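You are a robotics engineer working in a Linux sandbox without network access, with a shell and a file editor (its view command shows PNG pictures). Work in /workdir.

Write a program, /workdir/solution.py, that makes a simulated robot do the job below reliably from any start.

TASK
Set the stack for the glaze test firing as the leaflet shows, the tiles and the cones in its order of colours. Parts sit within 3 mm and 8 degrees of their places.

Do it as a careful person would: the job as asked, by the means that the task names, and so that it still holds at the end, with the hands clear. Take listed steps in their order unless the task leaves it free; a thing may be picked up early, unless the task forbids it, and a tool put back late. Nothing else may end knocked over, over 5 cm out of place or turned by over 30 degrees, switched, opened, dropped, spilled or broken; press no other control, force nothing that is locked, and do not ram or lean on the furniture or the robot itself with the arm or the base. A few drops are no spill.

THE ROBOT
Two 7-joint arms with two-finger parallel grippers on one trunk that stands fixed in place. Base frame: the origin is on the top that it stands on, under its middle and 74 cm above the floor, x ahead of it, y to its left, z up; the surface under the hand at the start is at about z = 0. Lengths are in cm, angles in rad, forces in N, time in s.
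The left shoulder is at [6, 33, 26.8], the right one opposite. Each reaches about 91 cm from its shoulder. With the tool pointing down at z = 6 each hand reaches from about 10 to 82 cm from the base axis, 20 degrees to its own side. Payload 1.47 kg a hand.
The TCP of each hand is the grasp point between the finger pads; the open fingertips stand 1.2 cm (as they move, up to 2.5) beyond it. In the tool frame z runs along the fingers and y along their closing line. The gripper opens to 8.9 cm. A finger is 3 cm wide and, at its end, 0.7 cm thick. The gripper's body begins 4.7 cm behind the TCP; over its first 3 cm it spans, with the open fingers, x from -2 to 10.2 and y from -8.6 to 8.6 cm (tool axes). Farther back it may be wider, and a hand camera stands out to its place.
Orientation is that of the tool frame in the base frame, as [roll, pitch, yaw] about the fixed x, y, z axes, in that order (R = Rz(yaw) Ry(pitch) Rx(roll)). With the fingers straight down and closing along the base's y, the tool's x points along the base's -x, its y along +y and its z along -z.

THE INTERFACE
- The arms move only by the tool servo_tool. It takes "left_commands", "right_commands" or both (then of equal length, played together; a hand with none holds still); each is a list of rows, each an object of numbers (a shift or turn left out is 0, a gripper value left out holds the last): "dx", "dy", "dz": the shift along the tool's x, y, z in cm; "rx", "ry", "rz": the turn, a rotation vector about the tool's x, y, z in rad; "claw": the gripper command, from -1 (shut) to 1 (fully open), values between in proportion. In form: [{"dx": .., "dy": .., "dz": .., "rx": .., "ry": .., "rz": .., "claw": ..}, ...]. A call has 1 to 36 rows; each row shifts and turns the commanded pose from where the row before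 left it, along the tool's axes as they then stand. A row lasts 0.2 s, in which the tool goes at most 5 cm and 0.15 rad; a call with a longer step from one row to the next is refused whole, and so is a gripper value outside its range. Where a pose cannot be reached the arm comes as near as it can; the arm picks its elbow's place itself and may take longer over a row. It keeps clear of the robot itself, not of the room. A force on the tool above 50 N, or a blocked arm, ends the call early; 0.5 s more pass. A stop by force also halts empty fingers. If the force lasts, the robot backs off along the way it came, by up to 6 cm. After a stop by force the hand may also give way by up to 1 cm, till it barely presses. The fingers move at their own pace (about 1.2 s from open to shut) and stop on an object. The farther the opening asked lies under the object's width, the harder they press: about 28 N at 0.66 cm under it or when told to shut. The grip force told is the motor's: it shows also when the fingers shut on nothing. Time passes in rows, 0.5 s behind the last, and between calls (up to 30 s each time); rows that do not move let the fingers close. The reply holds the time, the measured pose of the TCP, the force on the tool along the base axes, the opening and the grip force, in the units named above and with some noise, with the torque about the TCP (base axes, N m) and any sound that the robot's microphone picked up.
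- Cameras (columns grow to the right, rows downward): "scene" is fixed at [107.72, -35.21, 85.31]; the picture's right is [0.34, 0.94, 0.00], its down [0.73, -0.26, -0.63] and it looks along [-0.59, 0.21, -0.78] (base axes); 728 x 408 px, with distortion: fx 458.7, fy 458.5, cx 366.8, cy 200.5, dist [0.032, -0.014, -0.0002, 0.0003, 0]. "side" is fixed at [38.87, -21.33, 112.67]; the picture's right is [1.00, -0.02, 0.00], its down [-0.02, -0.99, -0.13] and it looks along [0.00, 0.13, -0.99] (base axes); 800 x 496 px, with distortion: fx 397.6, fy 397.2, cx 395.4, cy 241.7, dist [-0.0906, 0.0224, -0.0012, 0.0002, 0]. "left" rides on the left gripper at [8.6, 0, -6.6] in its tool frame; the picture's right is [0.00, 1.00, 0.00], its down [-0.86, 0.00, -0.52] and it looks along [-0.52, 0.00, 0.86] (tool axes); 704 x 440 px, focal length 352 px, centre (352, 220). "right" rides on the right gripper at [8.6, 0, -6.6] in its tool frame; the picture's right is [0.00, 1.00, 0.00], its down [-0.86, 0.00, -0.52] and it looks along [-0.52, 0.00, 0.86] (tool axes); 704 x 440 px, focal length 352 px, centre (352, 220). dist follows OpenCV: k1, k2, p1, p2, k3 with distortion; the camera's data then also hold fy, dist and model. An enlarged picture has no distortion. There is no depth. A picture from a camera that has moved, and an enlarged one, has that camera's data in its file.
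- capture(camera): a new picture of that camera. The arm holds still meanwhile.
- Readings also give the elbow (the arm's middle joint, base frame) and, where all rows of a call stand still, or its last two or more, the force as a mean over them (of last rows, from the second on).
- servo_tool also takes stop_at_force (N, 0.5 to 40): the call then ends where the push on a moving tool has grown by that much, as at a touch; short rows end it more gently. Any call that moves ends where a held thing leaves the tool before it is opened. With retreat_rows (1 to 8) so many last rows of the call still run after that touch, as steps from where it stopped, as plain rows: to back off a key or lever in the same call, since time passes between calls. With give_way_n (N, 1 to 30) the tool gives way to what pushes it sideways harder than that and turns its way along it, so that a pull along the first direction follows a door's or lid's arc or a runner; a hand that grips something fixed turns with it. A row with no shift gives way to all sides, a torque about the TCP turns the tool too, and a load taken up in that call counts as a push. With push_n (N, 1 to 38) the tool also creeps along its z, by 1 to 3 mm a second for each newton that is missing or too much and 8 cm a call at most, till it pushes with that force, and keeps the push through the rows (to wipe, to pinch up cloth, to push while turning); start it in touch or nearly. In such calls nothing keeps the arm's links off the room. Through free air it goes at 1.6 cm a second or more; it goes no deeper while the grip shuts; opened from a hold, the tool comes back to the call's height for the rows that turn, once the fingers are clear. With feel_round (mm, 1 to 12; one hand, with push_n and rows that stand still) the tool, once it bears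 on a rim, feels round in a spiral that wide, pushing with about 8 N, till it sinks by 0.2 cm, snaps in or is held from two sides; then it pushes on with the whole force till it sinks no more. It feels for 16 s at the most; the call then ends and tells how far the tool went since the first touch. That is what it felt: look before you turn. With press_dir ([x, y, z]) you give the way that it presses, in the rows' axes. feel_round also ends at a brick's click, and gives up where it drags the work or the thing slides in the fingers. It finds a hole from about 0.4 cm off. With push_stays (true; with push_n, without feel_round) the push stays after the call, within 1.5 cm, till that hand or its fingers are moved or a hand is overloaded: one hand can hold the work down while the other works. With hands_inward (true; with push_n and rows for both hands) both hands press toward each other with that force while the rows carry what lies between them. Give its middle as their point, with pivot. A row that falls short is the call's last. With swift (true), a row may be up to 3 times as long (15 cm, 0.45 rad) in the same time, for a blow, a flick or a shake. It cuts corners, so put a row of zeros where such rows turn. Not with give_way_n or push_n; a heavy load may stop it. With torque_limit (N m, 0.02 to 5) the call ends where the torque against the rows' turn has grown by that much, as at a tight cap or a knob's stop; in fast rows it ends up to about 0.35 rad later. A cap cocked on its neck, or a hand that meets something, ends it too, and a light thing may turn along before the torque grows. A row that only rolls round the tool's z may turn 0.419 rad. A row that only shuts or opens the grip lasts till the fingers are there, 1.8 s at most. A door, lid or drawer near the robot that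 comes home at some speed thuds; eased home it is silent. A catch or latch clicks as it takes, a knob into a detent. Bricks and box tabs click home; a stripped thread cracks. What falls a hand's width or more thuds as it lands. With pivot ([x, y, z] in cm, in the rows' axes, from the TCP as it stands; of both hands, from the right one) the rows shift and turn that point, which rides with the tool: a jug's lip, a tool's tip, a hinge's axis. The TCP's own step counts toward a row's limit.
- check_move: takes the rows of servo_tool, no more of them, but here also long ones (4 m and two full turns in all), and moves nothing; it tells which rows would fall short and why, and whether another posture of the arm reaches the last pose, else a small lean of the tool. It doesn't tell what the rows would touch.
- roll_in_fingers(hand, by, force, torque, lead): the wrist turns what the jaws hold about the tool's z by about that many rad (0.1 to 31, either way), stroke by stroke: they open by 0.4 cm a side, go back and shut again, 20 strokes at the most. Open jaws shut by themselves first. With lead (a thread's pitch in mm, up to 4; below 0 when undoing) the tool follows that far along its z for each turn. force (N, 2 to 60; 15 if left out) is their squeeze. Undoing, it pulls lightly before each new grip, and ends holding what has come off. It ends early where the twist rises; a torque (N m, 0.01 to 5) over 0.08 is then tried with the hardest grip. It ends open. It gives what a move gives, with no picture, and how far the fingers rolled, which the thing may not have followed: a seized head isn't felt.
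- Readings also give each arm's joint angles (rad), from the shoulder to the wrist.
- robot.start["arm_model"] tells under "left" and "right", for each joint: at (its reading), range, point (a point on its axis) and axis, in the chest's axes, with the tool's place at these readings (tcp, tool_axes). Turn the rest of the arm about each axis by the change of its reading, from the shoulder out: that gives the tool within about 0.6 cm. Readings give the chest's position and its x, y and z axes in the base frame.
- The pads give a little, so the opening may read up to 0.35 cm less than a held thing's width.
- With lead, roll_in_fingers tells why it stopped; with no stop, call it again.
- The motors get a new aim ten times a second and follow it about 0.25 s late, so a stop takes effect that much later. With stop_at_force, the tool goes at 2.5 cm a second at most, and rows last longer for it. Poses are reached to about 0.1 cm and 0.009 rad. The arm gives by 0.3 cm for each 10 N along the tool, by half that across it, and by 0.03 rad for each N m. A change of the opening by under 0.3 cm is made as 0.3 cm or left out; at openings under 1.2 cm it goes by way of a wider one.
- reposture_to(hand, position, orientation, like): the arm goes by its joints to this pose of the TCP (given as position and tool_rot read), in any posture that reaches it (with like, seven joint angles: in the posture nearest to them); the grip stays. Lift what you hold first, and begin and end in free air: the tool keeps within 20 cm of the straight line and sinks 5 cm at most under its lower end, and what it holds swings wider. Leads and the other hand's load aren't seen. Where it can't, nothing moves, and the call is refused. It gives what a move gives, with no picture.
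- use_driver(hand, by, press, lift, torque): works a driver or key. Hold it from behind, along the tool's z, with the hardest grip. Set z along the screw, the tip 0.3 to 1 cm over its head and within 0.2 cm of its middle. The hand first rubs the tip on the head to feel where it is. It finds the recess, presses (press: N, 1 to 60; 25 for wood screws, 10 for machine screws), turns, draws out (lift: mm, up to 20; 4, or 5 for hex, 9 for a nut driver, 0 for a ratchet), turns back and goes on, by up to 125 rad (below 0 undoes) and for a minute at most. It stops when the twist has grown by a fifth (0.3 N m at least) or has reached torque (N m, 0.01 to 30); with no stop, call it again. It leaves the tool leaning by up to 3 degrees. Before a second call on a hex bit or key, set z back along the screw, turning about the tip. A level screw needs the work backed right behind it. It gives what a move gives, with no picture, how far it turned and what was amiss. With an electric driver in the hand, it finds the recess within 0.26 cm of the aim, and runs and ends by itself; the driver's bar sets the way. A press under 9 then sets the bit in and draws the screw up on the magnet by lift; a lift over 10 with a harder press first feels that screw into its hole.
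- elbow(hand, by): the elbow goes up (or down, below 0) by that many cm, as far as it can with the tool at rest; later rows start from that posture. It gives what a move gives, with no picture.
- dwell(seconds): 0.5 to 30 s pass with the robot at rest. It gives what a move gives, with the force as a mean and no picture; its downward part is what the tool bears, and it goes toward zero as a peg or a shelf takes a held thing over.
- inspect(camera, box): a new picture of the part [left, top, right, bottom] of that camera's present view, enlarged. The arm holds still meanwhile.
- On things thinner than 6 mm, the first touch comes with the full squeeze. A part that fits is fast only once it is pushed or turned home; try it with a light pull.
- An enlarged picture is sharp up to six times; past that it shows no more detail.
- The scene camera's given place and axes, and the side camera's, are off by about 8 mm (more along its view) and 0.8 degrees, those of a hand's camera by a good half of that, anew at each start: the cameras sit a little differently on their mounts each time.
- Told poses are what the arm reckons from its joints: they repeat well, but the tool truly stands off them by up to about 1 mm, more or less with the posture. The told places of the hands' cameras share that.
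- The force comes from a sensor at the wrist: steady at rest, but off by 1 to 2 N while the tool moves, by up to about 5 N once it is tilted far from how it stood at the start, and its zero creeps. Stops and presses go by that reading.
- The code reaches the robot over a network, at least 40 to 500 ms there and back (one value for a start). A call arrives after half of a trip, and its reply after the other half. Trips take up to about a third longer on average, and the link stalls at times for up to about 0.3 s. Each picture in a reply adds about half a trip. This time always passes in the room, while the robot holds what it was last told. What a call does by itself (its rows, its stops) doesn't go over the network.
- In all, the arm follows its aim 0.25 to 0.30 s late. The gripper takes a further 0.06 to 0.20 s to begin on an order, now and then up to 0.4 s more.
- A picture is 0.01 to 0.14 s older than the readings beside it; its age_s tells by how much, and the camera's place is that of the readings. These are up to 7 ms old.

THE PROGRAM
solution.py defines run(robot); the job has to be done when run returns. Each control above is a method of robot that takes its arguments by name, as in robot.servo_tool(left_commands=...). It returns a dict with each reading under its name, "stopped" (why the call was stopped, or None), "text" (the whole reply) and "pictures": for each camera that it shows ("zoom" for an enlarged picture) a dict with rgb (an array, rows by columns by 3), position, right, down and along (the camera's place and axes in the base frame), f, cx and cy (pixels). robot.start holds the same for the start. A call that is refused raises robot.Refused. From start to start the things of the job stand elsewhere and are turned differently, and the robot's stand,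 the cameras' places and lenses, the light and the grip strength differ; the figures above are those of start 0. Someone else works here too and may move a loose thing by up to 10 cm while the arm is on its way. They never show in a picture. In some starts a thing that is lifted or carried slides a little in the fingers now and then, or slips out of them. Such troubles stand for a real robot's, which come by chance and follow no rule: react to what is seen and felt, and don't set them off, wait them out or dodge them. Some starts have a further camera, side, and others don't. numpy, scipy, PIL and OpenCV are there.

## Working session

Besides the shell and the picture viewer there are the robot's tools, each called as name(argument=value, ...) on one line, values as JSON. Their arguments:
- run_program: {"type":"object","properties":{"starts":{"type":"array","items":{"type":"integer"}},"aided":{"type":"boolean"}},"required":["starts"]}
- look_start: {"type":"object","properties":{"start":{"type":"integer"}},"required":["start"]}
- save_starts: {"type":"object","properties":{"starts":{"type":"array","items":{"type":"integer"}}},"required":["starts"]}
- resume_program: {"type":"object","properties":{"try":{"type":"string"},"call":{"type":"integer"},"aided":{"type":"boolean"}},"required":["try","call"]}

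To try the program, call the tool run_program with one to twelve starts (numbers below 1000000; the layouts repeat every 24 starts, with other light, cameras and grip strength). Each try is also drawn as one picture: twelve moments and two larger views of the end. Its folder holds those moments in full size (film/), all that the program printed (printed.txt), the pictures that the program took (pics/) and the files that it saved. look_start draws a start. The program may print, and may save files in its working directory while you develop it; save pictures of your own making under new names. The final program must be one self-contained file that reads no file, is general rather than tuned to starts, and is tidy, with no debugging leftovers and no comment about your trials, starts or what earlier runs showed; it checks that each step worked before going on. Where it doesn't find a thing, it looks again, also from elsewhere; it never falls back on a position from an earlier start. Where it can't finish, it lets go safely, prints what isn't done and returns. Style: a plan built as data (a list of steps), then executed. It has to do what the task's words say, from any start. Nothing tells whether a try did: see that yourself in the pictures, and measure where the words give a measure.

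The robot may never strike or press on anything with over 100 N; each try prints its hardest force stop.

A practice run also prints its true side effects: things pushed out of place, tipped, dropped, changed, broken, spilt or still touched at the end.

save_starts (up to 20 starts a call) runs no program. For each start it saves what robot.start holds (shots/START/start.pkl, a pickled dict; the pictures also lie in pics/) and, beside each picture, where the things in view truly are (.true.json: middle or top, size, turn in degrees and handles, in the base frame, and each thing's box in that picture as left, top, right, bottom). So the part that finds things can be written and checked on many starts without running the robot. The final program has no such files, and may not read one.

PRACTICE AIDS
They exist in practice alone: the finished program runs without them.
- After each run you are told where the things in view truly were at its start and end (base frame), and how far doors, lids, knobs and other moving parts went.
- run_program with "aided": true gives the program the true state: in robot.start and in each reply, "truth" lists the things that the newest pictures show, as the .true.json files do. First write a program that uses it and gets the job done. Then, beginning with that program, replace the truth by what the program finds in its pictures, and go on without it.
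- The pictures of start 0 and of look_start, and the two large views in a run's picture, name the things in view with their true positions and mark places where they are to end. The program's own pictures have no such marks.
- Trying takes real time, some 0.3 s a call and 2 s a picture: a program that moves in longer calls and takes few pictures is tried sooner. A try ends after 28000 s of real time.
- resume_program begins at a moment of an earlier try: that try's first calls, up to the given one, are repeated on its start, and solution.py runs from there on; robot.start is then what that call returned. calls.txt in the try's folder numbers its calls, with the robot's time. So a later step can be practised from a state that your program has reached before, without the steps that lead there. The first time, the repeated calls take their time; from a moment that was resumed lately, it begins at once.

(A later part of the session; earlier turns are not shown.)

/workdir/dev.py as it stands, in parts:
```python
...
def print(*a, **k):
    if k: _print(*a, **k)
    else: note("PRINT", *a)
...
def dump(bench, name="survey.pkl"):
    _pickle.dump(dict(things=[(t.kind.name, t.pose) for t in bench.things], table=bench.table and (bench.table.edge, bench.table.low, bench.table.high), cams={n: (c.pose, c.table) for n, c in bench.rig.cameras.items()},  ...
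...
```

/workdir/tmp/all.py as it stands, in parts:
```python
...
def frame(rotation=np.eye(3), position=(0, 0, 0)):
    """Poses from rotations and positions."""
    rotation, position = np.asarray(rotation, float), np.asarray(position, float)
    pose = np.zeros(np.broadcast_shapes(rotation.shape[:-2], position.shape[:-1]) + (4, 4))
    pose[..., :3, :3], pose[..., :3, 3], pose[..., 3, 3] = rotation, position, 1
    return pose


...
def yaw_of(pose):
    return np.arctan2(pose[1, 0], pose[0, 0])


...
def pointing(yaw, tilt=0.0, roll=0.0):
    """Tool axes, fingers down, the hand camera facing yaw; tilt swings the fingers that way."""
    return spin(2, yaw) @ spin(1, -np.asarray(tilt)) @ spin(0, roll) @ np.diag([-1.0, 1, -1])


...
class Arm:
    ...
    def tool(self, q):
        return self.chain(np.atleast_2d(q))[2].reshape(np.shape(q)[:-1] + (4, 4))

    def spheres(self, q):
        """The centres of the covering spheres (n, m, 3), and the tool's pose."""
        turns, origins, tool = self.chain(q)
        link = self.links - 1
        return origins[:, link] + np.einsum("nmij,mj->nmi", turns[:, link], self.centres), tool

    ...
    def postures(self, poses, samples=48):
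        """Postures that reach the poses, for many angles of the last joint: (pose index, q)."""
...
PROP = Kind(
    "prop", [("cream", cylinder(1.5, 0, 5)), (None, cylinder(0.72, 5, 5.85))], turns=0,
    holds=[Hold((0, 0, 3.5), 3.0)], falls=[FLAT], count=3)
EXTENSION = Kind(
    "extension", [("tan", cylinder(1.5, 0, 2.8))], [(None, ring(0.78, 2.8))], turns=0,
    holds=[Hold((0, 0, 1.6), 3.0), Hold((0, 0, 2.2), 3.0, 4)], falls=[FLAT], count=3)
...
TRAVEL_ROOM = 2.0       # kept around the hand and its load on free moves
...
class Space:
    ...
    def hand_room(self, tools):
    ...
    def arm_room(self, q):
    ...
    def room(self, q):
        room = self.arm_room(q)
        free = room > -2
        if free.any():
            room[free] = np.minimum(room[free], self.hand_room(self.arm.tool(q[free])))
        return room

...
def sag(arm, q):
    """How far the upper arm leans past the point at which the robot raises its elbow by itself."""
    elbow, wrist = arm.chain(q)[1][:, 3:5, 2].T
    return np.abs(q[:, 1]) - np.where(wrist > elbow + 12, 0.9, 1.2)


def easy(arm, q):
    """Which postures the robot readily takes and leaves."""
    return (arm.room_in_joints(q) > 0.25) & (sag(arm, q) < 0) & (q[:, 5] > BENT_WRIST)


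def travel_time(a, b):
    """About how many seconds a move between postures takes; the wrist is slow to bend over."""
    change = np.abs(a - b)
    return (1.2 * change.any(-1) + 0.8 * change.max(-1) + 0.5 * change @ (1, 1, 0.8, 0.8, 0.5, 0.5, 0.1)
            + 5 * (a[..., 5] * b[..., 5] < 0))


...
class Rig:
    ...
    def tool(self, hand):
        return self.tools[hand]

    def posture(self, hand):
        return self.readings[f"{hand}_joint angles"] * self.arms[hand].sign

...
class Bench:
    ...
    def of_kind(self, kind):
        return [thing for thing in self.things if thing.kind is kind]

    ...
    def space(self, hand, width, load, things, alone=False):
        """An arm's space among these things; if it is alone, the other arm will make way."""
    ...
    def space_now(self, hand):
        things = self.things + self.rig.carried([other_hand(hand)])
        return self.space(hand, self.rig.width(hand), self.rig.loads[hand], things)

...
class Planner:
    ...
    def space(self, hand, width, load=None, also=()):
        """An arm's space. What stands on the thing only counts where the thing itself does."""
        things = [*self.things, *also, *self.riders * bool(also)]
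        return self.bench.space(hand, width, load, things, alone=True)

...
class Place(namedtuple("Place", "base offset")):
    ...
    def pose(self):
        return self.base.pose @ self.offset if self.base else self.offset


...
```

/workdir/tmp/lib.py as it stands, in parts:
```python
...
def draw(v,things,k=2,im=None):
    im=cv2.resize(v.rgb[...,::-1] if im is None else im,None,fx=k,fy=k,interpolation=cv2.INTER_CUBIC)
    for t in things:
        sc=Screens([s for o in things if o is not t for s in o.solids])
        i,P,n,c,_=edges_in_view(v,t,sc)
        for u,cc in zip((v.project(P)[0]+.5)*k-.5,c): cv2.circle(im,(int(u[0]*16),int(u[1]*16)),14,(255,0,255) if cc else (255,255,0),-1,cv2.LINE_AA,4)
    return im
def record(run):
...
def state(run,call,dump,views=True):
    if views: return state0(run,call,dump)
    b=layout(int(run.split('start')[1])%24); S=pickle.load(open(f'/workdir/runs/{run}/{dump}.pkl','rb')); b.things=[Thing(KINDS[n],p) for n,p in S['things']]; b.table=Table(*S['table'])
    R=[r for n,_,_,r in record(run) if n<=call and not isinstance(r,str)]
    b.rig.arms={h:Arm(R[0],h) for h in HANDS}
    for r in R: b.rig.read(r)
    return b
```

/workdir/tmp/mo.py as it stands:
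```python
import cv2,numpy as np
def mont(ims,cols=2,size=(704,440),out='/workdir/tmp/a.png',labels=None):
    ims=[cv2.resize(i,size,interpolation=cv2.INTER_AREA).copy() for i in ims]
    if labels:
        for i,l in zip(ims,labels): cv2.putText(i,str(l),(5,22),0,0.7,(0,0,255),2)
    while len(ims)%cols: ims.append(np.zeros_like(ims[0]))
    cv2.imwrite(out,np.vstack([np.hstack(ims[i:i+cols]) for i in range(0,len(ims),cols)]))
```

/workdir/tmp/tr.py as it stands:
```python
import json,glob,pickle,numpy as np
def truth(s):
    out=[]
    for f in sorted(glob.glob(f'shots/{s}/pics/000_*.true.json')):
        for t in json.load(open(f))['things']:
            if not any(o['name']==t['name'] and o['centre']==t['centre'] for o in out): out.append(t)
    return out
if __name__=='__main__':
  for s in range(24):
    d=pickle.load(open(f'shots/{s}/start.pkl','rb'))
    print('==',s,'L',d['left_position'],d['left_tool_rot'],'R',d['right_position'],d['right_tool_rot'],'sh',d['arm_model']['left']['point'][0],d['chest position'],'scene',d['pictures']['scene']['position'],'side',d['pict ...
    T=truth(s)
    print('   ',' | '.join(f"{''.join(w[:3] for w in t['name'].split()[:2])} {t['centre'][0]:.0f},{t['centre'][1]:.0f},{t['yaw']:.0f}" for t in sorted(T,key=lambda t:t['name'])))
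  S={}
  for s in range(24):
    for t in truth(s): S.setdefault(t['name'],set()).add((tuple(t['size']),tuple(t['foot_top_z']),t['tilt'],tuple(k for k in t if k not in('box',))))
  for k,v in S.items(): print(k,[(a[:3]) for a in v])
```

```bash
cd /workdir && cat src/99_run.py; cat tmp/lib.py; cat tmp/lg.sh
```

```text
# ------------------------------------------------------------------------------- the job

# A part, the step whose part it stands on, and its pose in that part's axes.
Set = namedtuple("Set", "name kind base offset")
# A look from some sides at the parts of some steps, after which those that are off are set again.
Check = namedtuple("Check", "name steps sides")
NEAR_ENOUGH = 0.16      # a part that is farther off than this is corrected
ALLOWED = 0.27          # and after some corrections, or in a slot, it may be this far off


def make_plan(tiles, cones):
    """The leaflet's steps, with the tiles and cones in its order of colours."""
    setter = [Set("setter", SETTER, "bottom shelf", at(*BAR, 1.6)),
              *(Set(kind.name, kind, "setter", at(*slot, 0.6)) for kind, slot in zip(tiles, SLOTS))]
    props = [*(Set(f"prop {n}", PROP, "bottom shelf", at(*dot, 1.6)) for n, dot in enumerate(DOTS, 1)),
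             *(Set(f"extension {n}", EXTENSION, f"prop {n}", at(z=5.0)) for n in (1, 2, 3))]
    shelf = Set("top shelf", TOP_SHELF, "bottom shelf", at(z=9.4))
    plaque = [Set("plaque", PLAQUE, "top shelf", at(-2.0, -3.6, 0.9)),
              *(Set(kind.name, kind, "plaque", at(*hole, 0.5)) for kind, hole in zip(cones, SOCKETS))]
    cup = Set("cup", CUP, "top shelf", at(2.0, 3.0, 0.9))
    return [*setter, Check("check of the setter", setter, 3),
            *props, Check("check of the lower level", setter + props, 4),
            shelf, *plaque, Check("check of the plaque", plaque, 3),
            cup, Check("check of the upper level", [shelf, *plaque, cup], 4)]


class Job:
    """Works through the plan."""

    def __init__(self, bench, plan):
        self.bench, self.rig, self.handler = bench, bench.rig, Handler(bench)
        self.steps = {step.name: step for step in plan if isinstance(step, Set)}
        self.shelf = bench.of_kind(BOTTOM_SHELF)[0]
        self.parts, self.offsets = {"bottom shelf": self.shelf}, {"bottom shelf": np.eye(4)}
        for name, step in self.steps.items():
            self.offsets[name] = self.offsets[step.base] @ step.offset
            loose = [thing for thing in bench.of_kind(step.kind) if thing not in self.parts.values()]
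            distances = length([thing.middle for thing in loose] - self.goal(step)[:3, 3])
            self.parts[name] = loose[distances.argmin()]
        # The leg that a hand is on, the grip on the load, and the load's place (None: the table).
        self.leg = self.grip = self.destination = None

    def goal(self, step):
        """The pose of a step's part in a perfect stack."""
        return self.shelf.pose @ self.offsets[step.name]

    def place(self, step):
        """The place of a step's part; on the top shelf it makes up for half of that shelf's error."""
        base = self.parts[step.base]
        share = 0.5 if base.kind is TOP_SHELF else 0
        return Place(base, between(step.offset, inverse(base.pose) @ self.goal(step), share))

    def miss(self, step):
        """How far a step's part is off its place, with a turn counted by what it does at the ends."""
        thing = self.parts[step.name]
        if not thing.place:
            return np.inf
        distance, angle = gap(aligned(step.kind, self.place(step).pose, thing.pose), thing.pose)
        return np.hypot(distance, angle * (1.5 if step.kind in SINKS else 5))

    def tolerance(self, thing, nudges):
        """How far off a part may stay; more if it is held in place by its base, or bears others."""
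        laden = thing.kind is TOP_SHELF and self.bench.riders(thing)
        return ALLOWED if nudges > 1 or thing.kind in SINKS or laden else NEAR_ENOUGH

    def loose_parts(self):
        """The parts that are not in the stack yet."""
        return [part for part in self.parts.values() if not part.place and part is not self.shelf]

    def fetch(self, thing, place, transfer):
        """Gets a thing into a hand, for a transfer toward a place."""
        direct = place and np.allclose(transfer.goal, place.pose)
        self.leg, self.grip = transfer.leg, transfer.leg.station.grip._replace(askew=0)
        self.destination = place if direct else Place(None, transfer.goal)
        note("STEP", thing.kind.name, self.leg.hand, round(self.leg.station.cost), "direct" if direct else transfer.goal[:3, 3])  #D
        self.handler.pick(thing, transfer.leg)

    def park(self, things, keep_off):
        """Takes up the first of some loose parts that can be stood elsewhere on the table."""
        for thing in things:
            planner = Planner(self.bench, thing)
            transfer = planner.parking(planner.parking_places([keep_off, self.shelf.middle]))
            if transfer:
                return self.fetch(thing, None, transfer)
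        raise Trouble("no way to make room")

    def in_the_way(self, thing, goal):
        """The loose parts near a thing and its goal, beginning with the one that blocks its way."""
        loose = [part for part in self.loose_parts() if part is not thing]
        loose.sort(key=lambda part: length(part.middle - [thing.middle, goal[:3, 3]]).min())
        for count in range(1, 5):
            if Planner(self.bench, thing, self.bench.others(thing, *loose[:count])).transfer(goal):
                return sorted(loose[:4], key=lambda part: part not in loose[count - 1:count])
        raise Trouble(f"no way to reach the {thing.kind.name}")

    def shut_in(self, step):
        """A later part that no hand could take any more once this step is done, or None."""
        things = self.bench.others(self.parts[step.name])
        then = [*things, Thing(step.kind, self.goal(step))]
        for part in self.loose_parts():
            if part in things and length(part.middle - then[-1].middle) < 35:
                later = Planner(self.bench, part, [thing for thing in then if thing is not part])
                if not later.reachable() and Planner(self.bench, part).reachable():
                    return part
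        return None

    def take(self, step):
        """Takes up a step's part, or first a part that has to make room for it."""
        thing, place = self.parts[step.name], self.place(step)
        later = self.shut_in(step)
        transfer = not later and Planner(self.bench, thing).transfer(place.pose)
        if transfer:
            self.fetch(thing, place, transfer)
        else:
            self.park([later] if later else self.in_the_way(thing, place.pose), thing.middle)

    def deliver(self, hand):
        """Sets a load down at its destination or else on the table; the shelf may change hands."""
        thing = self.rig.loads[hand]
        planner, places = Planner(self.bench, thing), [self.destination] * bool(self.destination)
        if thing.kind is TOP_SHELF:
            self.grip = self.grip._replace(tool=inverse(thing.pose))
        else:
            places += [Place(None, pose) for lying in (False, True)[:1 + bool(thing.kind.falls)]
                       for pose in planner.parking_places([self.shelf.middle], lying)]
        for place in places:
            self.leg = planner.delivery(hand, self.grip, place.pose, self.rig.posture(hand))
            if self.leg:
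                note(" put", hand, round(self.leg.station.cost), len(self.leg.route), "" if place.base else "table")  #D
                self.handler.put(self.leg, place)
                return self.verify(thing, hand)
        if thing.kind is not TOP_SHELF or not places:
            raise Trouble(f"no way to set the {thing.kind.name} down")
        pose, leg, station = planner.handover(hand, self.grip, self.destination.pose)
        note(" handover", pose[:3, 3])  #D
        self.handler.hand_over(leg, station)
        self.grip = station.grip

    def verify(self, thing, hand):
        """Measures a thing that a hand has just left; if it shows badly, also from elsewhere."""
        gauge = self.handler.gauge
        if thing.kind is not TOP_SHELF and gauge.measure(thing, [self.rig.view(hand)]).share > 0.4:
            return
        support = gauge.look_round([self.shelf] * bool(thing.place) + [thing], 3)[thing]
        if support.share < (0.6 if thing.kind is TOP_SHELF else 0.35):
            raise Lost(thing, "does not stand where it was set")

    def nudge(self, step):
        thing = self.parts[step.name]
        transfer = Planner(self.bench, thing).pickup(None)
        if not transfer:
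            raise Trouble(f"no way to reach the {step.name}")
        self.leg, self.grip = transfer.leg, transfer.leg.station.grip
        self.destination = self.place(step)
        note("NUDGE", step.name, self.miss(step).round(2), self.leg.hand, round(self.leg.station.cost))  #D
        self.handler.nudge(thing, self.leg, self.destination)
        self.verify(thing, self.leg.hand)

    def recover(self, trouble):
        """Gets the hands clear after a trouble, and finds again what has gone astray."""
        if self.leg:
            self.bench.shunned.append((self.leg.hand, self.leg.station.empty[0]))
        self.leg = None
        lost = [trouble.thing] if isinstance(trouble, Lost) else []
        for hand in HANDS:
            try:
                if self.rig.loads[hand]:
                    self.handler.check_hold(hand)
            except Lost as slip:
                print(f"{slip}.".capitalize())
                lost.append(slip.thing)
            self.handler.withdraw(hand)
        for thing in lost:
            self.bench.relocate(thing)

    def set(self, step):
        """Works on a step until its part is seen at its place."""
        thing, nudges, troubles = self.parts[step.name], 0, 0
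        for _ in range(24):
            try:
                holder = next((hand for hand in HANDS if self.rig.loads[hand]), None)
                if holder:
                    self.deliver(holder)
                    if thing.place: note("DONE", step.name, [self.miss(step).round(2)])  #D
                elif step.base in self.steps and self.miss(self.steps[step.base]) > ALLOWED:
                    self.set(self.steps[step.base])
                elif self.miss(step) < self.tolerance(thing, nudges):
                    return
                elif thing.place and step.kind not in SINKS:
                    nudges += 1
                    self.nudge(step)
                    note("DONE", step.name, [self.miss(step).round(2)])  #D
                else:
                    self.take(step)
            except Trouble as trouble:
                print(f"{step.name}: {trouble}.")
                troubles += 1
                if troubles > 7:
                    break
                if troubles % 3 == 0 and thing.kind is not TOP_SHELF:
                    self.destination = None
                self.recover(trouble)
        raise Stuck(f"the {step.name} could not be set")

    def check(self, check):
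        """Measures the parts of some steps from all round, and sets those again that are off."""
        things = [self.parts[step.name] for step in check.steps]
        bases = dict.fromkeys([self.shelf, self.parts[check.steps[0].base]])
        supports = self.handler.gauge.look_round([*bases, *things], check.sides)
        note("CHECK", [(step.name[:3], self.miss(step).round(2)) for step in check.steps])  #D
        for step, thing in zip(check.steps, things):
            if doubtful(supports[thing]):
                self.recover(Lost(thing, "is not seen at its place"))
        for step in check.steps:
            self.set(step)

    def let_go(self):
        """Sets down what the hands hold, and takes them clear of all things."""
        self.destination = None
        for hand in HANDS:
            with contextlib.suppress(Trouble):
                if self.rig.loads[hand]:
                    self.deliver(hand)
            with contextlib.suppress(Trouble):
                if self.rig.loads[hand]:
                    self.handler.lower(hand)
                self.handler.withdraw(hand)

    def do(self, step):
        if isinstance(step, Check):
            self.check(step)
        else:
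            self.set(step)


def run(robot):
    bench = Bench(Rig(robot))
    try:
        bench.survey()
        plan = make_plan(bench.read_order(TILES, DRAWN_TILES), bench.read_order(CONES, DRAWN_CONES))
    except Trouble as trouble:
        print(f"Nothing is set: {trouble}.")
        return
    dump(bench)  #D
    job = Job(bench, plan)
    for number, step in enumerate(plan):
        try:
            job.do(step)
        except Exception as failure:
            job.let_go()
            print(f"Stopped: {failure}. Not done: {', '.join(step.name for step in plan[number:])}.")
            return
        dump(bench, f"after_{step.name}.pkl")  #D
    print("The stack is set as the leaflet shows it.")
import glob,pickle,time,sys,json
sys.path.insert(0,'/workdir/tmp')
from mo import mont
from tr import truth
exec(compile(''.join(open(f).read() for f in sorted(glob.glob('/workdir/src/*.py'))),'/workdir/tmp/all.py','exec'))
open('/workdir/tmp/all.py','w').write(''.join(open(f).read() for f in sorted(glob.glob('/workdir/src/*.py'))))
np.set_printoptions(precision=3,suppress=True,linewidth=170,legacy="1.25")
def note(*a): print(*a)
def wrap(angle, period=2 * np.pi): return (angle + period / 2) % period - period / 2
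NAMES={'marked bottom shelf':BOTTOM_SHELF,'spigot prop':PROP,'prop extension':EXTENSION,'slotted tile setter':SETTER,'thin top shelf':TOP_SHELF,'cone plaque':PLAQUE,'trial cup':CUP}
NAMES.update({f'{c} trial tile':k for c,k in TILES.items()});NAMES.update({f'{c} witness cone':k for c,k in CONES.items()})
def true_things(T):
    out=[]
    for t in T:
        k=NAMES[t['name']];c=t['centre']
        P=at(c[0],c[1],t['foot_top_z'][0],np.radians(t['yaw']))
        out.append(Thing(k,P))
    return out
def start(s): return pickle.load(open(f'/workdir/shots/{s}/start.pkl','rb'))
def screens_of(st):
    C=[];R=[];S=[]
    for h in HANDS:
        a=Arm(st,h);q=np.array(st[h+'_joint angles'])*a.sign;c,T=a.spheres(q[None]);C.append(c[0]);R.append(a.radii)
        S+=[s.moved(T[0]) for s in finger_solids(8.9)+HAND_SOLIDS[:2]]
    return Screens(S,np.vstack(C),np.concatenate(R))
PAL=dict(table=(60,110,60),white=(255,255,255),cream=(150,220,240),tan=(60,140,200),brown=(30,50,100),orange=(0,100,255),red=(0,0,200),green=(0,220,0),blue=(255,0,0),yellow=(0,240,240),pink=(200,100,255),grey=(128,128,128),teal=(160,160,0),black=(0,0,0))
def classes(v):
    im=np.zeros(v.bins.shape+(3,))
    for c in COLOURS: im+=CHANCES[c][v.bins][...,None]*PAL[c]
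    return im.astype(np.uint8)
def draw(v,things,k=2,im=None):
    im=cv2.resize(v.rgb[...,::-1] if im is None else im,None,fx=k,fy=k,interpolation=cv2.INTER_CUBIC)
    for t in things:
        sc=Screens([s for o in things if o is not t for s in o.solids])
        i,P,n,c,_=edges_in_view(v,t,sc)
        for u,cc in zip((v.project(P)[0]+.5)*k-.5,c): cv2.circle(im,(int(u[0]*16),int(u[1]*16)),14,(255,0,255) if cc else (255,255,0),-1,cv2.LINE_AA,4)
    return im
def record(run):
    out=[];n=0
    with open(f'/workdir/runs/{run}/rec.pkl','rb') as f:
        while True:
            try: name,k,r=pickle.load(f)
            except Exception: return out
            if name!='start' and not isinstance(r,str): n+=1
            out.append((n,name,k,r))

class FakeRobot:
    class Refused(Exception): pass
    def __init__(s,st): s.start=st
def load_run(run,upto=None):
    """rig and list of (call, name, View) of a run"""
    rec=record(run); st=dict(rec[0][3])
    files=sorted(glob.glob(f'/workdir/runs/{run}/pics/*.png'),key=lambda f:int(f.split('/')[-1].split('_')[0]))
    for n in st['pictures']: st['pictures'][n]['rgb']=cv2.imread(f'/workdir/runs/{run}/pics/000_{n}.png')[...,::-1].copy()
    files=[f for f in files if not f.split('/')[-1].startswith('000')]
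    rig=Rig(FakeRobot(st)); out=[(0,n,rig.view(n,st['pictures'][n])) for n in rig.cameras]
    for n,name,k,r in rec[1:]:
        if isinstance(r,str): continue
        if upto is not None and n>upto: break
        rig.read(r)
        for cam,p in r.get('pictures',{}).items():
            f=files.pop(0); p['rgb']=cv2.imread(f)[...,::-1].copy()
            out.append((n,k['camera'],rig.view(k['camera'],p)))
    for name,c in rig.cameras.items(): c.balance([v for _,m,v in out if m==name])
    return rig,out
KINDS={k.name:k for k in [BOTTOM_SHELF,LEAFLET,RACK,CONE_STAND,SHELF_REST,*LOOSE_KINDS]}
def true_pose(t):
    k=NAMES[t['name']];c=t['centre'];P=at(c[0],c[1],t['foot_top_z'][0],np.radians(t['yaw']))
    return k,P
def load_bench(run,upto=None,survey=None):
    rig,vs=load_run(run,upto); keep=dict(rig.tools); b=Bench(rig); rig.tools=keep; S=pickle.load(open(f'/workdir/runs/{survey or run}/survey.pkl','rb'))
    b.things=[Thing(KINDS[n],p) for n,p in S['things']]; b.table=Table(*S['table']); b.floor=0.
    for n,(p,t) in S['cams'].items(): rig.cameras[n].pose=p; rig.cameras[n].table=t
    b.views=[v for _,_,v in vs]; b.first_views={n:v for _,n,v in vs[:3]}
    for v,p in zip(b.views,S['views']): v.pose=p
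    return b
def layout(s):
    S=pickle.load(open(f'/workdir/tmp/lay/{s}.pkl','rb')); rig=Rig(FakeRobot(start(s))); b=Bench(rig); rig.read(S['readings'])
    b.things=[Thing(KINDS[n],p) for n,p in S['things']]; b.table=Table(*S['table']); b.floor=0.
    return b
_layout=layout
def layout(s):
    b=_layout(s)
    for t in b.things: t.pose[2,3]=t.kind.stands[2,3]
    return b
LAY=[s for s in range(24) if s!=22]
def plan(b):
    B=b.of_kind(BOTTOM_SHELF)[0].pose
    P=[(SETTER,at(*BAR,1.6))]+[(TILES[c],at(*BAR,1.6)@at(*s,.6)) for c,s in zip(('blue','green','red'),SLOTS)]+[(PROP,at(*d,1.6)) for d in DOTS]+[(EXTENSION,at(*d,6.6)) for d in DOTS]+[(TOP_SHELF,at(z=9.4)),(PLAQUE,at(-2,-3.6,10.3))]+[(CONES[c],at(-2,-3.6,10.3)@at(*s,.5)) for c,s in zip(('yellow','pink','grey'),SOCKETS)]+[(CUP,at(2,3,10.3))]
    return [(k,B@p) for k,p in P]
def stage(s,name,skip=0):
    b=layout(s);done=[]
    for k,goal in plan(b):
        th=[t for t in b.of_kind(k) if t not in done][0];done.append(th)
        if k.name==name:
            if not skip: return b,th,goal,done
            skip-=1
        th.pose=goal
def off(t): return ''
def state0(run,call,dump):
    """bench at a call, things from a dump; carried top shelf from truth"""
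    b=load_bench(run,call); S=pickle.load(open(f'/workdir/runs/{run}/{dump}.pkl','rb')); b.things=[Thing(KINDS[n],p) for n,p in S['things']]
    R=[r for n,_,_,r in record(run) if n<=call and not isinstance(r,str)]
    b.rig.read(R[-1]); T=[r['truth'] for r in R if r.get('truth')]
    b.T=T[-1] if T else None
    return b
def hold(b,hand,kind=TOP_SHELF):
    th=b.of_kind(kind)[0]; b.things.remove(th); t=[t for t in b.T if NAMES.get(t['name']) is kind][0]
    th.pose=inverse(b.rig.tool(hand))@at(*t['centre'][:2],t['centre'][2]-kind.height/2,np.radians(t['yaw'])); b.rig.loads[hand]=th
def state(run,call,dump,views=True):
    if views: return state0(run,call,dump)
    b=layout(int(run.split('start')[1])%24); S=pickle.load(open(f'/workdir/runs/{run}/{dump}.pkl','rb')); b.things=[Thing(KINDS[n],p) for n,p in S['things']]; b.table=Table(*S['table'])
    R=[r for n,_,_,r in record(run) if n<=call and not isinstance(r,str)]
    b.rig.arms={h:Arm(R[0],h) for h in HANDS}
    for r in R: b.rig.read(r)
    return b
# usage: lg RUN [from-pattern]
lg(){ sed -n "/${2:-STEP}/,\$p" runs/$1/log.txt | grep -v '^  \|^$' | sed 's/ c[0-9]*\]/]/; s/  */ /g' | cut -c1-${3:-200}; }
# usage: pr RUNPREFIX  -> deduped troubles
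pr(){ for d in $(ls -d runs/$1_start* | sort -V); do echo "== $d"; grep 'PRINT\|STOPPED\|REFUSED\|NUDGE\|reloc\|replan\|rival\|Error' $d/log.txt | sed 's/ t[0-9]* c[0-9]*\]/]/; s/  */ /g' | cut -c1-${2:-120} | awk '{k=$2 $3 $4 $5 $6 $7 $8; if(!(k in s)) print; s[k]=1}' | head -${3:-7}; done; }
rng () 
{ 
    awk -v a=$2 -v b=$3 '{n=substr($1,2)+0} n>=a&&n<=b' runs/$1/log.txt | sed 's/ t[0-9]* c[0-9]*\]/]/; s/  */ /g' | cut -c1-${4:-130}
}
ts () 
{ 
    awk '/STEP top shelf/{p=1} p{print} /DONE top shelf/{exit}' runs/$1/log.txt | sed 's/ t[0-9]* c[0-9]*\]/]/; s/  */ /g' | grep -v "make way\|refit bottom" | cut -c1-${2:-110} | head -${3:-14}
}
dr(){ for d in $(ls -d runs/$1* | sort -V); do echo "== $d"; grep 'INJECT\|PRINT\|STOPPED\|reloc\|GIVEUP\|Error\|Stuck\|STEP.*\[.*\]' $d/log.txt | grep -v "injected\|slipped out" | sed 's/ t[0-9]* c[0-9]*\]/]/; s/  */ /g; s/PRINT //' | cut -c1-${2:-100} | awk '{k=$2 $3 $4 $5 $6 $7 $8 $9; if(k!=p) print; p=k}' | head -${3:-60}; done; }
```

```bash
cd /workdir && . tmp/lg.sh && rng 027_start95 235 300 170; cat src/75_planner.py
```

```text
[235] refit bottom shelf 0.96 295 [-0.03 -0.02] ERR[0.12 0.03 0. ] 0.4
[235] refit extension 0.93 86 [0.05 0.02] ERR[0.04 0.05 0. ] 0.0
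[235] DONE extension 1 [0.0]
[235] STEP extension left 10 direct
[240] track extension 0.76 0.87 101 [ 0.01 -0.01] ERR[ 0.05 -0.05 0. ] 0.0
[242] track extension 0.81 0.8 100 [0.05 0.06] ERR[0.1 0. 0. ] 0.0
[244] gripped 3.0 27.5 [ 0.08 -0. 0. ] [0.2, 0.3, 0.2]
[245] memorise [-0.01 -0.02 -0.01] [-0.001 -0. 0. ] ERR[ 0.09 0.03 -0.04] 0.0
[246] put left 4 3 
[250] in hand [0.87, 0.88, 0.86, 0.14, 0.11, 0.13, 0.12] [0.02 0. 0.01] [0. 0.002 0. ] ERR[ 0.03 0.06 -0.03] 0.0
[250] memorise [-0.04 0. 0.01] [-0. -0. 0.] ERR[ 0.02 0.02 -0.03] 0.0
[250] refit bottom shelf 0.96 227 [-0.01 0.02] ERR[0.1 0.05 0. ] 0.5
[250] refit prop 0.79 126 [0.04 0.03] ERR[ 0.02 0.04 -0.07] 0.0
[250] hover 0 [-0.41 -1.69]
[252] in hand [0.92, 0.89, 0.87, 0.18, 0.17, 0.09, 0.12] [0. 0. 0.] [ 0. -0. -0.] ERR[ 0.03 -0. -0.03] 0.0
[252] refit bottom shelf 0.95 422 [ 0. -0.] ERR[0.11 0.04 0. ] 0.5
[252] refit prop 0.75 215 [0. 0.01] ERR[ 0.02 0.04 -0.07] 0.0
[252] hover 1 [-0.01 0.04]
[253] down (0, 0) -0.01 True [0.0, 0.2, 0.6]
[257] refit bottom shelf 0.96 222 [0. 0.02] ERR[0.11 0.07 0. ] 0.5
[257] refit extension 0.89 86 [0.03 0.04] ERR[0.04 0.04 0. ] 0.0
[257] DONE extension 2 [0.0]
[257] STEP extension right 3 direct
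[259] REFUSED reposture_to it found no way there; nothing moved
[260] REFUSED reposture_to it found no way there; nothing moved
[261] REFUSED reposture_to it found no way there; nothing moved
[264] track extension 0.0 0.0 0 [-2. -2.] ERR[-1.96 -1.97 0. ] 0.0
[264] extension []
[264] PRINT extension 3: the extension is not where it was.
[265] cover 0 1.0
[266] STOPPED reposture_to stopped (left hand): the arm was blocked; the commanded pose is now the measured one
[266] PRINT Choosing another viewpoint: the left arm was stopped: stopped (left hand): the arm was blocked; the commanded pose is now the measured one.
[267] STOPPED reposture_to stopped (right hand): the arm was blocked (hand on the other arm); the commanded pose is now the measured one
[267] PRINT Choosing another viewpoint: the left arm was stopped: stopped (right hand): the arm was blocked (hand on the other arm); the commanded pose is now the measure
[269] cover 1 0.549
[272] cover 2 0.3
[274] cover 3 0.17
[276] extension [(30.0, 19.0, 1.27), (29.0, 18.0, 0.84)]
[276] extension [(30.0, 19.0, 0.76), (31.0, 17.0, 0.65)]
[276] sought [(29.9, 18.6, 1.5, 1.0, 0.58), (29.8, 18.6, 1.4, 1.0, 0.67)]
[276] relocated extension [ 0. -0.1 0. ] 1.0 ERR[ 0.05 -0.08 0. ] 0.0
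[276] STEP extension right 3 direct
[277] make way left [12.] [22.]
[282] track extension 0.77 0.86 100 [0.06 0.02] ERR[ 0.11 -0.05 0. ] 0.0
[284] track extension 0.76 0.84 100 [-0.04 0.03] ERR[ 0.07 -0.02 0. ] 0.0
[285] PRINT extension 3: the right hand was stopped: stopped in row 3 (right hand): the force on the tool changed by as much as was asked; the commanded pose now lies on 
[286] STEP extension right 3 direct
[289] track extension 0.8 0.87 100 [-0.03 0. ] ERR[ 0.04 -0.02 0. ] 0.0
[291] track extension 0.78 0.84 100 [0.02 0.02] ERR[ 0.05 -0. 0. ] 0.0
[292] PRINT extension 3: the right hand was stopped: stopped in row 6 (right hand): the force on the tool changed by as much as was asked; the commanded pose now lies on 
[293] STEP extension right 3 direct
[297] track extension 0.84 0.9 100 [ 0.01 -0.04] ERR[ 0.06 -0.04 0. ] 0.0
[299] track extension 0.81 0.82 100 [-0.1 -0.03] ERR[-0.04 -0.07 0. ] 0.0
# ---------------------------------------------------------------------- planning a transfer

# A station that a hand goes to, and the postures that lead there.
Leg = namedtuple("Leg", "hand station route")
# A hand, the stations at which it takes a thing and sets it down, and the cost of that.
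Option = namedtuple("Option", "cost hand source target")
Transfer = namedtuple("Transfer", "leg goal")


class Planner:
    """Plans how a thing gets to a pose while the other things stay where they are."""

    def __init__(self, bench, thing, things=None):
        self.bench, self.rig, self.thing, self.kind = bench, bench.rig, thing, thing.kind
        self.riders, self.known = bench.riders(thing), {}
        self.things = bench.others(thing, *self.riders) if things is None else things
        self.fallen = thing in bench.things and thing.pose[2, 2] < 0.9 and bool(thing.kind.falls)
        self.grips = fallen_grips(thing) if self.fallen else grips_of(thing.kind)

    def space(self, hand, width, load=None, also=()):
        """An arm's space. What stands on the thing only counts where the thing itself does."""
        things = [*self.things, *also, *self.riders * bool(also)]
        return self.bench.space(hand, width, load, things, alone=True)

    def stations(self, pose, hand, grip):
        key = pose.tobytes(), hand, grip.tool.tobytes(), grip.askew
            found = stations(self.kind, pose, grip, functools.partial(self.space, hand))
            for tool in (tool for shunned, tool in self.bench.shunned if shunned == hand):
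                found = [s._replace(cost=s.cost + 40 * np.less(gap(s.empty[0], tool), (5, 0.5)).all())
                         for s in found]
            found.sort(key=lambda station: station.cost)
            self.known[key] = [station for station in found if station.cost < grip.cost + 80]

    def reachable(self):
        """Whether a hand can get at the thing with a plain grip."""
        return any(self.stations(self.thing.pose, hand, grip)
                   for grip in self.grips if grip.cost < 20 for hand in HANDS)

    def empty_leg(self, hand, station, pose):
        """The way of an empty hand to a station at the thing, or None."""
        space = self.space(hand, station.opening, None, [Thing(self.kind, pose)])
        route = space.route(self.rig.posture(hand), station.empty_posture, self.bench.random)
        return route and Leg(hand, station, route)

    def loaded_leg(self, hand, station, begin):
        """The way of a hand that holds the thing from a posture to a station, or None."""
        space = self.space(hand, station.grip.width, Thing(self.kind, inverse(station.grip.tool)))
        route = space.route(begin, station.loaded_posture, self.bench.random)
        return route and Leg(hand, station, route)

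    def options(self, start, goal, onward=False):
        """The cheapest pairs of stations at which one arm can take the thing and set it down."""
        options = []
        for grip, hand in itertools.product(self.grips, HANDS):
            if len(options) > 12 and grip.cost + 12 > min(option.cost for option in options):
                break
            ends = (start, hand, grip), (goal, hand, grip._replace(askew=0))
            if not all(self.stations(*end) for end in (ends[::-1] if onward else ends)):
                continue
            sources, targets = (self.stations(*end) for end in ends)
            starts, stops = (np.array([s.loaded_posture for s in end]) for end in (sources, targets))
            reach = travel_time(np.array([s.empty_posture for s in sources]), self.rig.posture(hand))
            costs = np.add.outer(0.6 * reach + [s.cost for s in sources], [t.cost for t in targets])
            costs += travel_time(starts[:, None], stops)
            costs[np.outer(starts[:, 5], stops[:, 5]) < 0] = np.inf
            for _ in range(5):
                i, j = np.unravel_index(costs.argmin(), costs.shape)
                if costs[i, j] < np.inf:
                    options.append(Option(costs[i, j], hand, sources[i], targets[j]))
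                costs[np.ix_(length(starts - starts[i]) < 1.5, length(stops - stops[j]) < 1.5)] = np.inf
        return sorted(options, key=lambda option: option.cost)

    def routed(self, options, start):
        """The leg to the source of the first option for which there are clear routes, or None."""
        for _, hand, source, target in options[:14]:
            onward = self.loaded_leg(hand, target, source.loaded_posture)
            leg = onward and self.empty_leg(hand, source, start)
            if leg:
                return leg
        return None

    def direct(self, goal):
        start = self.thing.pose
        options = [option for option in self.options(start, goal) if not option.source.grip.askew]
        leg = self.routed(options, start)
        return leg and Transfer(leg, goal)

    def pickup(self, goal):
        """A transfer that only gets the thing into a hand, or None."""
        sources = [(hand, station) for grip, hand in itertools.product(self.grips, HANDS)
                   for station in unlike(self.stations(self.thing.pose, hand, grip), 2)]
        for hand, station in sorted(sources, key=lambda source: source[1].cost)[:14]:
            leg = self.empty_leg(hand, station, self.thing.pose)
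            if leg:
                return Transfer(leg, goal)
        return None

    def parking_places(self, keep_off, lying=False):
        """Poses at which the thing can stand or lie on the table for a while, away from some points."""
        places = self.bench.table.area(3)[3:-3, 3:-3].reshape(-1, 3)
        room = nearest(MAST + solids_of(self.things), places + (0, 0, 1), 20) - self.kind.radius
        for point in keep_off:
            room = np.minimum(room, length((places - point)[:, :2]) - 20)
        reach = np.array([length((places - arm.shoulder)[:, :2]) for arm in self.rig.arms.values()])
        costs = (np.abs(reach.min(0) - 40) + 0.3 * reach.max(0) + 5 * (9 - room).clip(0)
                 + 0.2 * length(places - keep_off[-1]))
        costs[(room < 2) | (reach.min(0) < 20)] = np.inf
        poses, draw = [], self.bench.random.uniform
        rests = [r for r in resting_poses(self.kind) if abs(r[2, 2]) < 0.1] if lying else [at()]
        while len(poses) < 16 and costs.min() < np.inf:
            best = places[costs.argmin()]
            poses += [at(*best, draw(-np.pi, np.pi)) @ rest for rest in (rests * 2)[:2]]
            costs[length(places - best) < 8] = np.inf
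        return poses

    def ledges(self):
        """Poses in which a fallen cone lies on the tile rack, its tip jutting out for a good grip."""
        if self.kind.turns != 3 or abs(self.thing.pose[2, 3] - RACK.height - 0.5) < 0.15:
            return []
        rack, lying = self.bench.of_kind(RACK)[0].pose, at(z=RACK.height) @ resting_poses(self.kind)[1]
        rims = [at(x, -2.05) for x in (0, -2.9, 2.9, -7, 7)] + [at(yaw=np.pi / 2) @ at(y=-8.8)]
        poses = [rack @ turn @ rim @ lying for rim in rims for turn in symmetries(RACK)]
        return [pose for pose in poses
                if any(self.stations(pose, hand, grip) for grip in self.grips[:2] for hand in HANDS)]

    def parking(self, places, goal=None):
        """A transfer to one of these poses; with a goal, to one from where another leads there."""
        pairs = []
        for place in places:
            first = self.options(self.thing.pose, place)
            second = first and (goal is None or self.options(place, goal, True))
            if second:
                cost = first[0].cost + (0 if goal is None else second[0].cost)
                pairs.append((cost, place, first, second))
            if len(pairs) > 3:
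                break
        for _, place, first, second in sorted(pairs, key=lambda pair: pair[0]):
            leg = (goal is None or self.routed(second, place)) and self.routed(first, self.thing.pose)
            if leg:
                return Transfer(leg, place)
        return None

    def transfer(self, goal):
        """The next transfer on the thing's way to the goal, or None."""
        if self.kind is TOP_SHELF:
            return self.direct(goal) or self.pickup(goal)
        places = functools.partial(self.parking_places, [goal[:3, 3]])
        if self.fallen:
            return (self.parking(self.ledges()) or self.parking(places())
                    or self.parking(places(lying=True)))
        return self.direct(goal) or self.parking(places(), goal)

    def targets(self, hand, grip, goal, begin):
        """The stations at the goal, each with its cost from a posture, the cheapest first."""
        pairs = [(s.cost + 2 * travel_time(s.loaded_posture, begin), s)
                 for s in self.stations(goal, hand, grip) if s.loaded_posture[5] * begin[5] > 0]
        return sorted(pairs, key=lambda pair: pair[0])

    def delivery(self, hand, grip, goal, begin, tries=6):
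        """The leg on which a hand that holds the thing brings it to the goal, or None."""
        targets = unlike([station for _, station in self.targets(hand, grip, goal, begin)], tries)
        return next(filter(None, (self.loaded_leg(hand, station, begin) for station in targets)), None)

    def meetings(self, giver, grip, grips, goal):
        """Poses in the air with a station for either hand, as (cost, pose, given, taken)."""
        taker, random = other_hand(giver), self.bench.random

        def onward(taken):
            targets = self.targets(taker, taken.grip, goal, taken.loaded_posture)
            return targets[0][0] if targets else 50

        for _ in range(120):
            pose = at(*random.uniform((22, -30, 18, -np.pi), (65, 30, 38, np.pi)))
            given = self.targets(giver, grip, pose, self.rig.posture(giver))[:12:4]
            for n in random.permutation(len(grips))[:5 if given else 0]:
                meetings = [(cost + b.cost + onward(b), pose, a, b)
                            for b in unlike(self.stations(pose, taker, grips[n]), 5)
                            for cost, a in given if self.apart({giver: a, taker: b}) > 3]
                if meetings:
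                    yield min(meetings, key=lambda meeting: meeting[0])

    def handover(self, giver, grip, goal):
        """A pose in the air, the giver's leg to it, and the station at which the other hand takes over.

        If no grip that suits the goal can be had, any other one is a step on the way.
        """
        taker = other_hand(giver)
        level = [other for other in self.grips if not other.wedge]
        useful = [other for other in level if self.stations(goal, taker, other)]
        for grips in filter(None, (useful, useful, level, level)):
            meetings = itertools.islice(self.meetings(giver, grip, grips, goal), 40)
            for _, pose, given, taken in sorted(meetings, key=lambda meeting: meeting[0])[:8]:
                leg = self.loaded_leg(giver, given, self.rig.posture(giver))
                if leg and (grips is level
                            or self.delivery(taker, taken.grip, goal, taken.loaded_posture, 2)):
                    return pose, leg, taken
        raise Trouble("the hands find no place to meet")

    def apart(self, stations):
        """The least room between the arms while they come to and leave their stations."""
        a, b = (arm.spheres(np.array([stations[hand].posture, stations[hand].empty_posture]))[0]
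                for hand, arm in self.rig.arms.items())
        radii = np.add.outer(*(arm.radii for arm in self.rig.arms.values()))
        return (length(a[:, None, :, None] - b[:, None]) - radii).min()


def unlike(stations, count):
    """The first so many stations whose postures differ well from each other."""
    kept = []
    for station in stations:
        if len(kept) < count and all(length(station.posture - other.posture) > 1 for other in kept):
            kept.append(station)
    return kept
```

```bash
cd /workdir && . tmp/lg.sh && rng 027_start95 299 312 170; cat > tmp/t75.py <<'E'
from lib import *
b=state('027_start95',258,'after_extension 2',False)
R=record('027_start95')
for n,name,k,r in R:
    if 257<=n<=264: print(n,name,{a:np.round(v,2) for a,v in k.items() if a in('like','position')}, r if isinstance(r,str) else '')
hand='left'
arm=b.rig.arms[hand]; now=b.rig.posture(hand); space=b.space_now(hand)
print('left now',now,b.rig.tool(hand)[:3,3],'room',space.room(now[None]),space.arm_room(now[None]),'sag',sag(arm,now[None]))
print('right now',b.rig.posture('right'),b.rig.tool('right')[:3,3])
th=[t for t in b.of_kind(EXTENSION) if t.pose[2,3]<1][0]
goal=[t for t in b.of_kind(PROP)]
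print(th.pose[:3,3],[t.pose[:3,3] for t in goal],[t.pose[:3,3] for t in b.of_kind(EXTENSION)])
pickle.dump(R[0],open('/tmp/x.pkl','wb'))
E
cd tmp && python t75.py
```

```text
[299] track extension 0.81 0.82 100 [-0.1 -0.03] ERR[-0.04 -0.07 0. ] 0.0
[301] gripped 2.96 27.7 [ 0.03 0.01 -0.08] [0.2, -0.2, 0.2]
[302] memorise [0. 0.02 0.01] [-0.001 0. 0. ] ERR[-0.03 0. 0.03] 0.0
[303] put right 3 2 
[303] make way left [10.] [29.]
[308] in hand [0.92, 0.87, 0.86, 0.08, 0.11, 0.14, 0.1] [ 0. 0. -0.] [ 0. -0. -0.] ERR[-0.02 0.04 0.06] 0.0
[308] memorise [-0.05 -0. 0. ] [-0. 0. 0.] ERR[-0.02 -0.01 0.06] 0.0
[308] refit bottom shelf 0.97 128 [-0.06 -0.02] ERR[0.05 0.05 0. ] 0.5
[308] refit prop 0.82 125 [-0.02 0.05] ERR[ 0.01 0.02 -0.07] 0.0
[308] hover 0 [-0.18 0.04]
[310] in hand [0.98, 0.95, 0.94, 0.27, 0.12, 0.14, 0.14] [-0. -0. -0.] [ 0. -0. -0.] ERR[-0.01 0.05 0.03] 0.0
[310] refit bottom shelf 0.97 258 [-0. 0.] ERR[0.05 0.05 0. ] 0.5
[310] refit prop 0.79 196 [-0. -0.] ERR[ 0. 0.02 -0.07] 0.0
[310] hover 1 [-0.09 -0.02]
[311] down (0, 0) 0.02 True [0.4, -0.3, 0.7]
257 capture {} 
258 servo_tool {} 
259 reposture_to {'position': array([37.47, 11.43, 32.74]), 'like': array([-0.1 ,  0.48,  1.33,  1.52, -0.41,  1.44,  1.07])} 
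259 reposture_to {'position': array([29.73, 18.65, 24.58]), 'like': array([ 0.37,  0.51,  0.99,  1.56, -0.43,  1.32,  0.89])} it found no way there; nothing moved
260 reposture_to {'position': array([46.63,  4.79, 35.79]), 'like': array([-0.03,  0.54,  1.15,  1.23, -0.45,  1.67,  1.13])} 
260 reposture_to {'position': array([29.84, 18.73, 12.57]), 'like': array([ 0.4 ,  0.63,  0.9 ,  1.74, -0.56,  1.05,  0.97])} it found no way there; nothing moved
261 reposture_to {'position': array([46.95, -9.57, 26.65]), 'like': array([ 0.02,  0.77,  0.84,  1.05, -0.29,  2.15,  0.37])} 
261 reposture_to {'position': array([29.84, 18.73, 12.57]), 'like': array([ 0.4 ,  0.63,  0.9 ,  1.74, -0.56,  1.05,  0.97])} it found no way there; nothing moved
262 servo_tool {} 
263 servo_tool {} 
264 capture {} 
left now [-0.396  0.246 -0.768  1.991 -0.007  0.77  -2.428] [ 27.46 -18.09  19.25] room [2.6] [4.8] sag [-0.954]
right now [-2.374  0.73   2.058  1.974 -0.365  1.543  1.648] [ 38.55 -54.49  32.71]
[29.839 18.732  0.   ] [array([ 41.732, -16.715,   1.6  ]), array([ 27.14 , -19.464,   1.6  ]), array([ 38.676, -31.206,   1.6  ])] [array([29.839, 18.732,  0.   ]), array([ 41.732, -16.715,   6.6  ]), array([ 27.14 , -19.464,   6.6  ])]
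```

```bash
cd /workdir && cat > tmp/t75.py <<'E'
from lib import *
b=state('027_start95',258,'after_extension 2',False)
hand='left'
arm=b.rig.arms[hand]; now=b.rig.posture(hand); space=b.space_now(hand)
rarm=b.rig.arms['right']
goal=np.array([0.4,0.63,0.9,1.74,-0.56,1.05,0.97])*rarm.sign
path=[b.rig.posture('right'),goal]
q=np.vstack([np.linspace(a,c,8) for a,c in itertools.pairwise(path)])
centres,tools=rarm.spheres(q); points=cKDTree(centres[:,rarm.links>2].reshape(-1,3))
def apart(q): return points.query(arm.spheres(q)[0][:, arm.links > 2])[0].min(1)
print('apart now',apart(now[None]), 'wall',b.table.edge[:3,3],yaw_of(b.table.edge))
for seed in range(6):
    rnd=np.random.default_rng(seed); draw=rnd.uniform; count=500
    t0=time.time()
    places = arm.shoulder + np.c_[draw(-30, 70, count), draw(-40, 40, count), draw(-5, 40, count)]
    tools = frame(pointing(draw(-np.pi, np.pi, count), draw(0, 0.8, count)), places)
    ok=space.hand_room(tools) > TRAVEL_ROOM + 0.5
    q = arm.postures(tools[ok], 10)[1]; n1=len(q)
    q = q[easy(arm, q)]; n2=len(q)
    q = q[(space.arm_room(q) > 3) & (apart(q) > apart(now[None]) + 2)]
    merit = apart(q).clip(max=26) - 1.5 * travel_time(q, now)
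    print(seed,ok.sum(),n1,n2,len(q))
    for posture in q[np.argsort(-merit)][:18:3]:
        route = space.route(now, posture, rnd)
        print('   ',apart(posture[None]).round(),arm.tool(posture)[:3,3].round(),posture.round(1),route and len(route),round(time.time()-t0,1))
        if route: break
E
cd tmp && python t75.py
```

```text
apart now [1.378] wall [39.5 39.5  0. ] 0.7853981633974483
0 137 1682 326 57
    [30.] [-23.  53.  60.] [-0.9  0.1 -2.8  1.  -0.2  2.1 -2.3] None 1.2
    [29.] [-18.  25.  25.] [-2.3 -0.8 -0.3  2.6 -0.3  1.4 -1. ] None 1.9
    [37.] [-1. 47. 27.] [ 0.8 -1.   0.7  2.5  0.4  2.  -0.3] None 2.6
    [28.] [-17.  61.  25.] [ 0.5  0.6  2.   2.1 -0.3  1.5  1. ] None 3.2
    [30.] [-15.  59.  29.] [ 1.3 -0.6  0.6  2.3  0.6  1.5  1. ] None 3.9
    [32.] [ 9. 55. 28.] [ 1.1 -1.   0.2  2.6  0.2  1.5  1.6] None 4.4
1 156 1907 344 36
    [32.] [14. 53. 26.] [ 1.  -1.1  0.3  2.8  0.1  1.3 -2.3] 4 0.4
2 147 1798 370 54
    [27.] [-15.  49.  45.] [-1.   0.3 -2.8  1.6 -0.   2.2 -0.3] None 1.2
    [32.] [-6. 69. 32.] [ 1.1 -0.3  0.7  2.   0.2  1.5 -0.3] None 1.7
    [32.] [-13.  42.  43.] [-2.   0.6 -2.2  1.7  0.2  2.5 -0.3] None 2.7
    [41.] [-7. 59. 23.] [ 0.6 -1.   1.   2.4  0.7  1.7 -0.3] None 3.5
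    [33.] [-23.  38.  44.] [-2.1  0.4 -2.   1.6  0.6  2.5  0.3] None 4.5
    [33.] [-20.  40.  35.] [-2.3 -0.8 -0.8  2.1 -0.3  1.9  1. ] None 5.3
3 146 1560 333 36
    [31.] [-20.  55.  39.] [-1.7  0.3 -1.9  1.8 -0.4  1.9 -1. ] None 1.1
    [26.] [11. 20. 57.] [-0.1 -0.7 -0.3  1.4 -0.3  2.4 -0.3] None 1.9
    [32.] [-24.  59.  49.] [ 1.2 -0.3  1.   1.4  0.2  1.9 -1.6] None 2.5
    [31.] [ 1. 52. 27.] [-2.   0.9 -2.6  2.5  0.2  1.7 -1. ] None 3.3
    [34.] [-12.  41.  53.] [ 1.  -0.6  1.   1.3 -0.   2.6 -1. ] None 3.9
    [37.] [-18.  63.  26.] [-2.3  0.8 -2.1  2.2  0.7  1.4  1. ] None 4.5
4 143 1704 388 40
    [37.] [-1. 64. 38.] [ 0.5 -0.5  1.2  1.8 -0.1  2.  -1. ] None 0.4
    [37.] [-1. 64. 38.] [-2.6  0.5 -1.9  1.8 -0.1  2.  -1. ] None 1.0
    [32.] [-11.  27.  24.] [-2.2 -0.7 -0.5  2.5 -0.2  1.7  0.3] 3 1.4
5 160 1917 352 50
    [29.] [-11.  68.  39.] [-1.7  0.5 -2.4  2.  -0.3  1.4 -1.6] None 0.8
    [31.] [-9. 52. 26.] [-1.9  0.5 -2.2  2.2  0.2  1.8 -0.3] None 1.3
    [30.] [-17.  30.  34.] [-2.2 -0.8 -0.3  2.4 -0.5  1.8 -1. ] None 1.8
    [26.] [-13.  65.  24.] [ 1.7 -0.6  0.6  2.6  0.   0.8 -2.3] None 2.3
    [26.] [-9. 52. 26.] [ 0.2  0.5  2.2  2.2 -0.2  1.8  0.3] None 2.7
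    [32.] [-23.  38.  63.] [-1.6  0.1 -2.2  0.8  0.5  2.4  1.6] None 3.2
```

```bash
cd /workdir && for d in runs/02[5-7]_start*; do awk -v d=$d '/REFUSED/{n++; if(n==1){ctx=last; c=$1}; next} {if(n>0){print d, c, n, ctx; n=0}; if($0 ~ /STEP|put |handover|make way|cover|NUDGE|hover|DONE|CHECK/) last=$0}' $d/log.txt; done | sed 's/ t[0-9]* c[0-9]*\]/]/; s/  */ /g' | cut -c1-110; grep -h "REFUSED" runs/02[5-7]_start*/log.txt | sed 's/.*REFUSED//' | sort | uniq -c
```

```text
runs/025_start48 [6 1 [6] cover 4 0.327
runs/025_start49 [259 1 [258] make way left [15.] [30.]
runs/025_start50 [258 3 [257] make way right [6.] [35.]
runs/025_start51 [402 3 [400] make way left [10.] [26.]
runs/025_start53 [202 3 [201] make way right [1.] [40.]
runs/025_start53 [442 2 [439] make way left [8.] [31.]
runs/025_start60 [308 3 [307] make way left [3.] [27.]
runs/026_start66 [452 1 [451] make way left [19.] [27.]
runs/026_start67 [213 3 [213] put right 2 1 
runs/026_start67 [294 1 [288] handover [ 58.588 -19.692 33.624]
runs/026_start69 [49 1 [48] put right 16 2 
runs/026_start69 [269 1 [267] make way left [16.] [29.]
runs/026_start71 [141 2 [139] STEP prop right 8 direct
runs/027_start62 [354 1 [354] make way left [7.] [25.]
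runs/027_start74 [28 1 [27] make way left [5.] [28.]
runs/027_start86 [266 1 [266] handover [ 54.377 -19.086 30.934]
runs/027_start91 [37 3 [34] STEP setter right 4 direct
runs/027_start91 [298 1 [287] make way left [9.] [15.]
runs/027_start95 [259 3 [257] STEP extension right 3 direct
     35  reposture_to it found no way there; nothing moved
```

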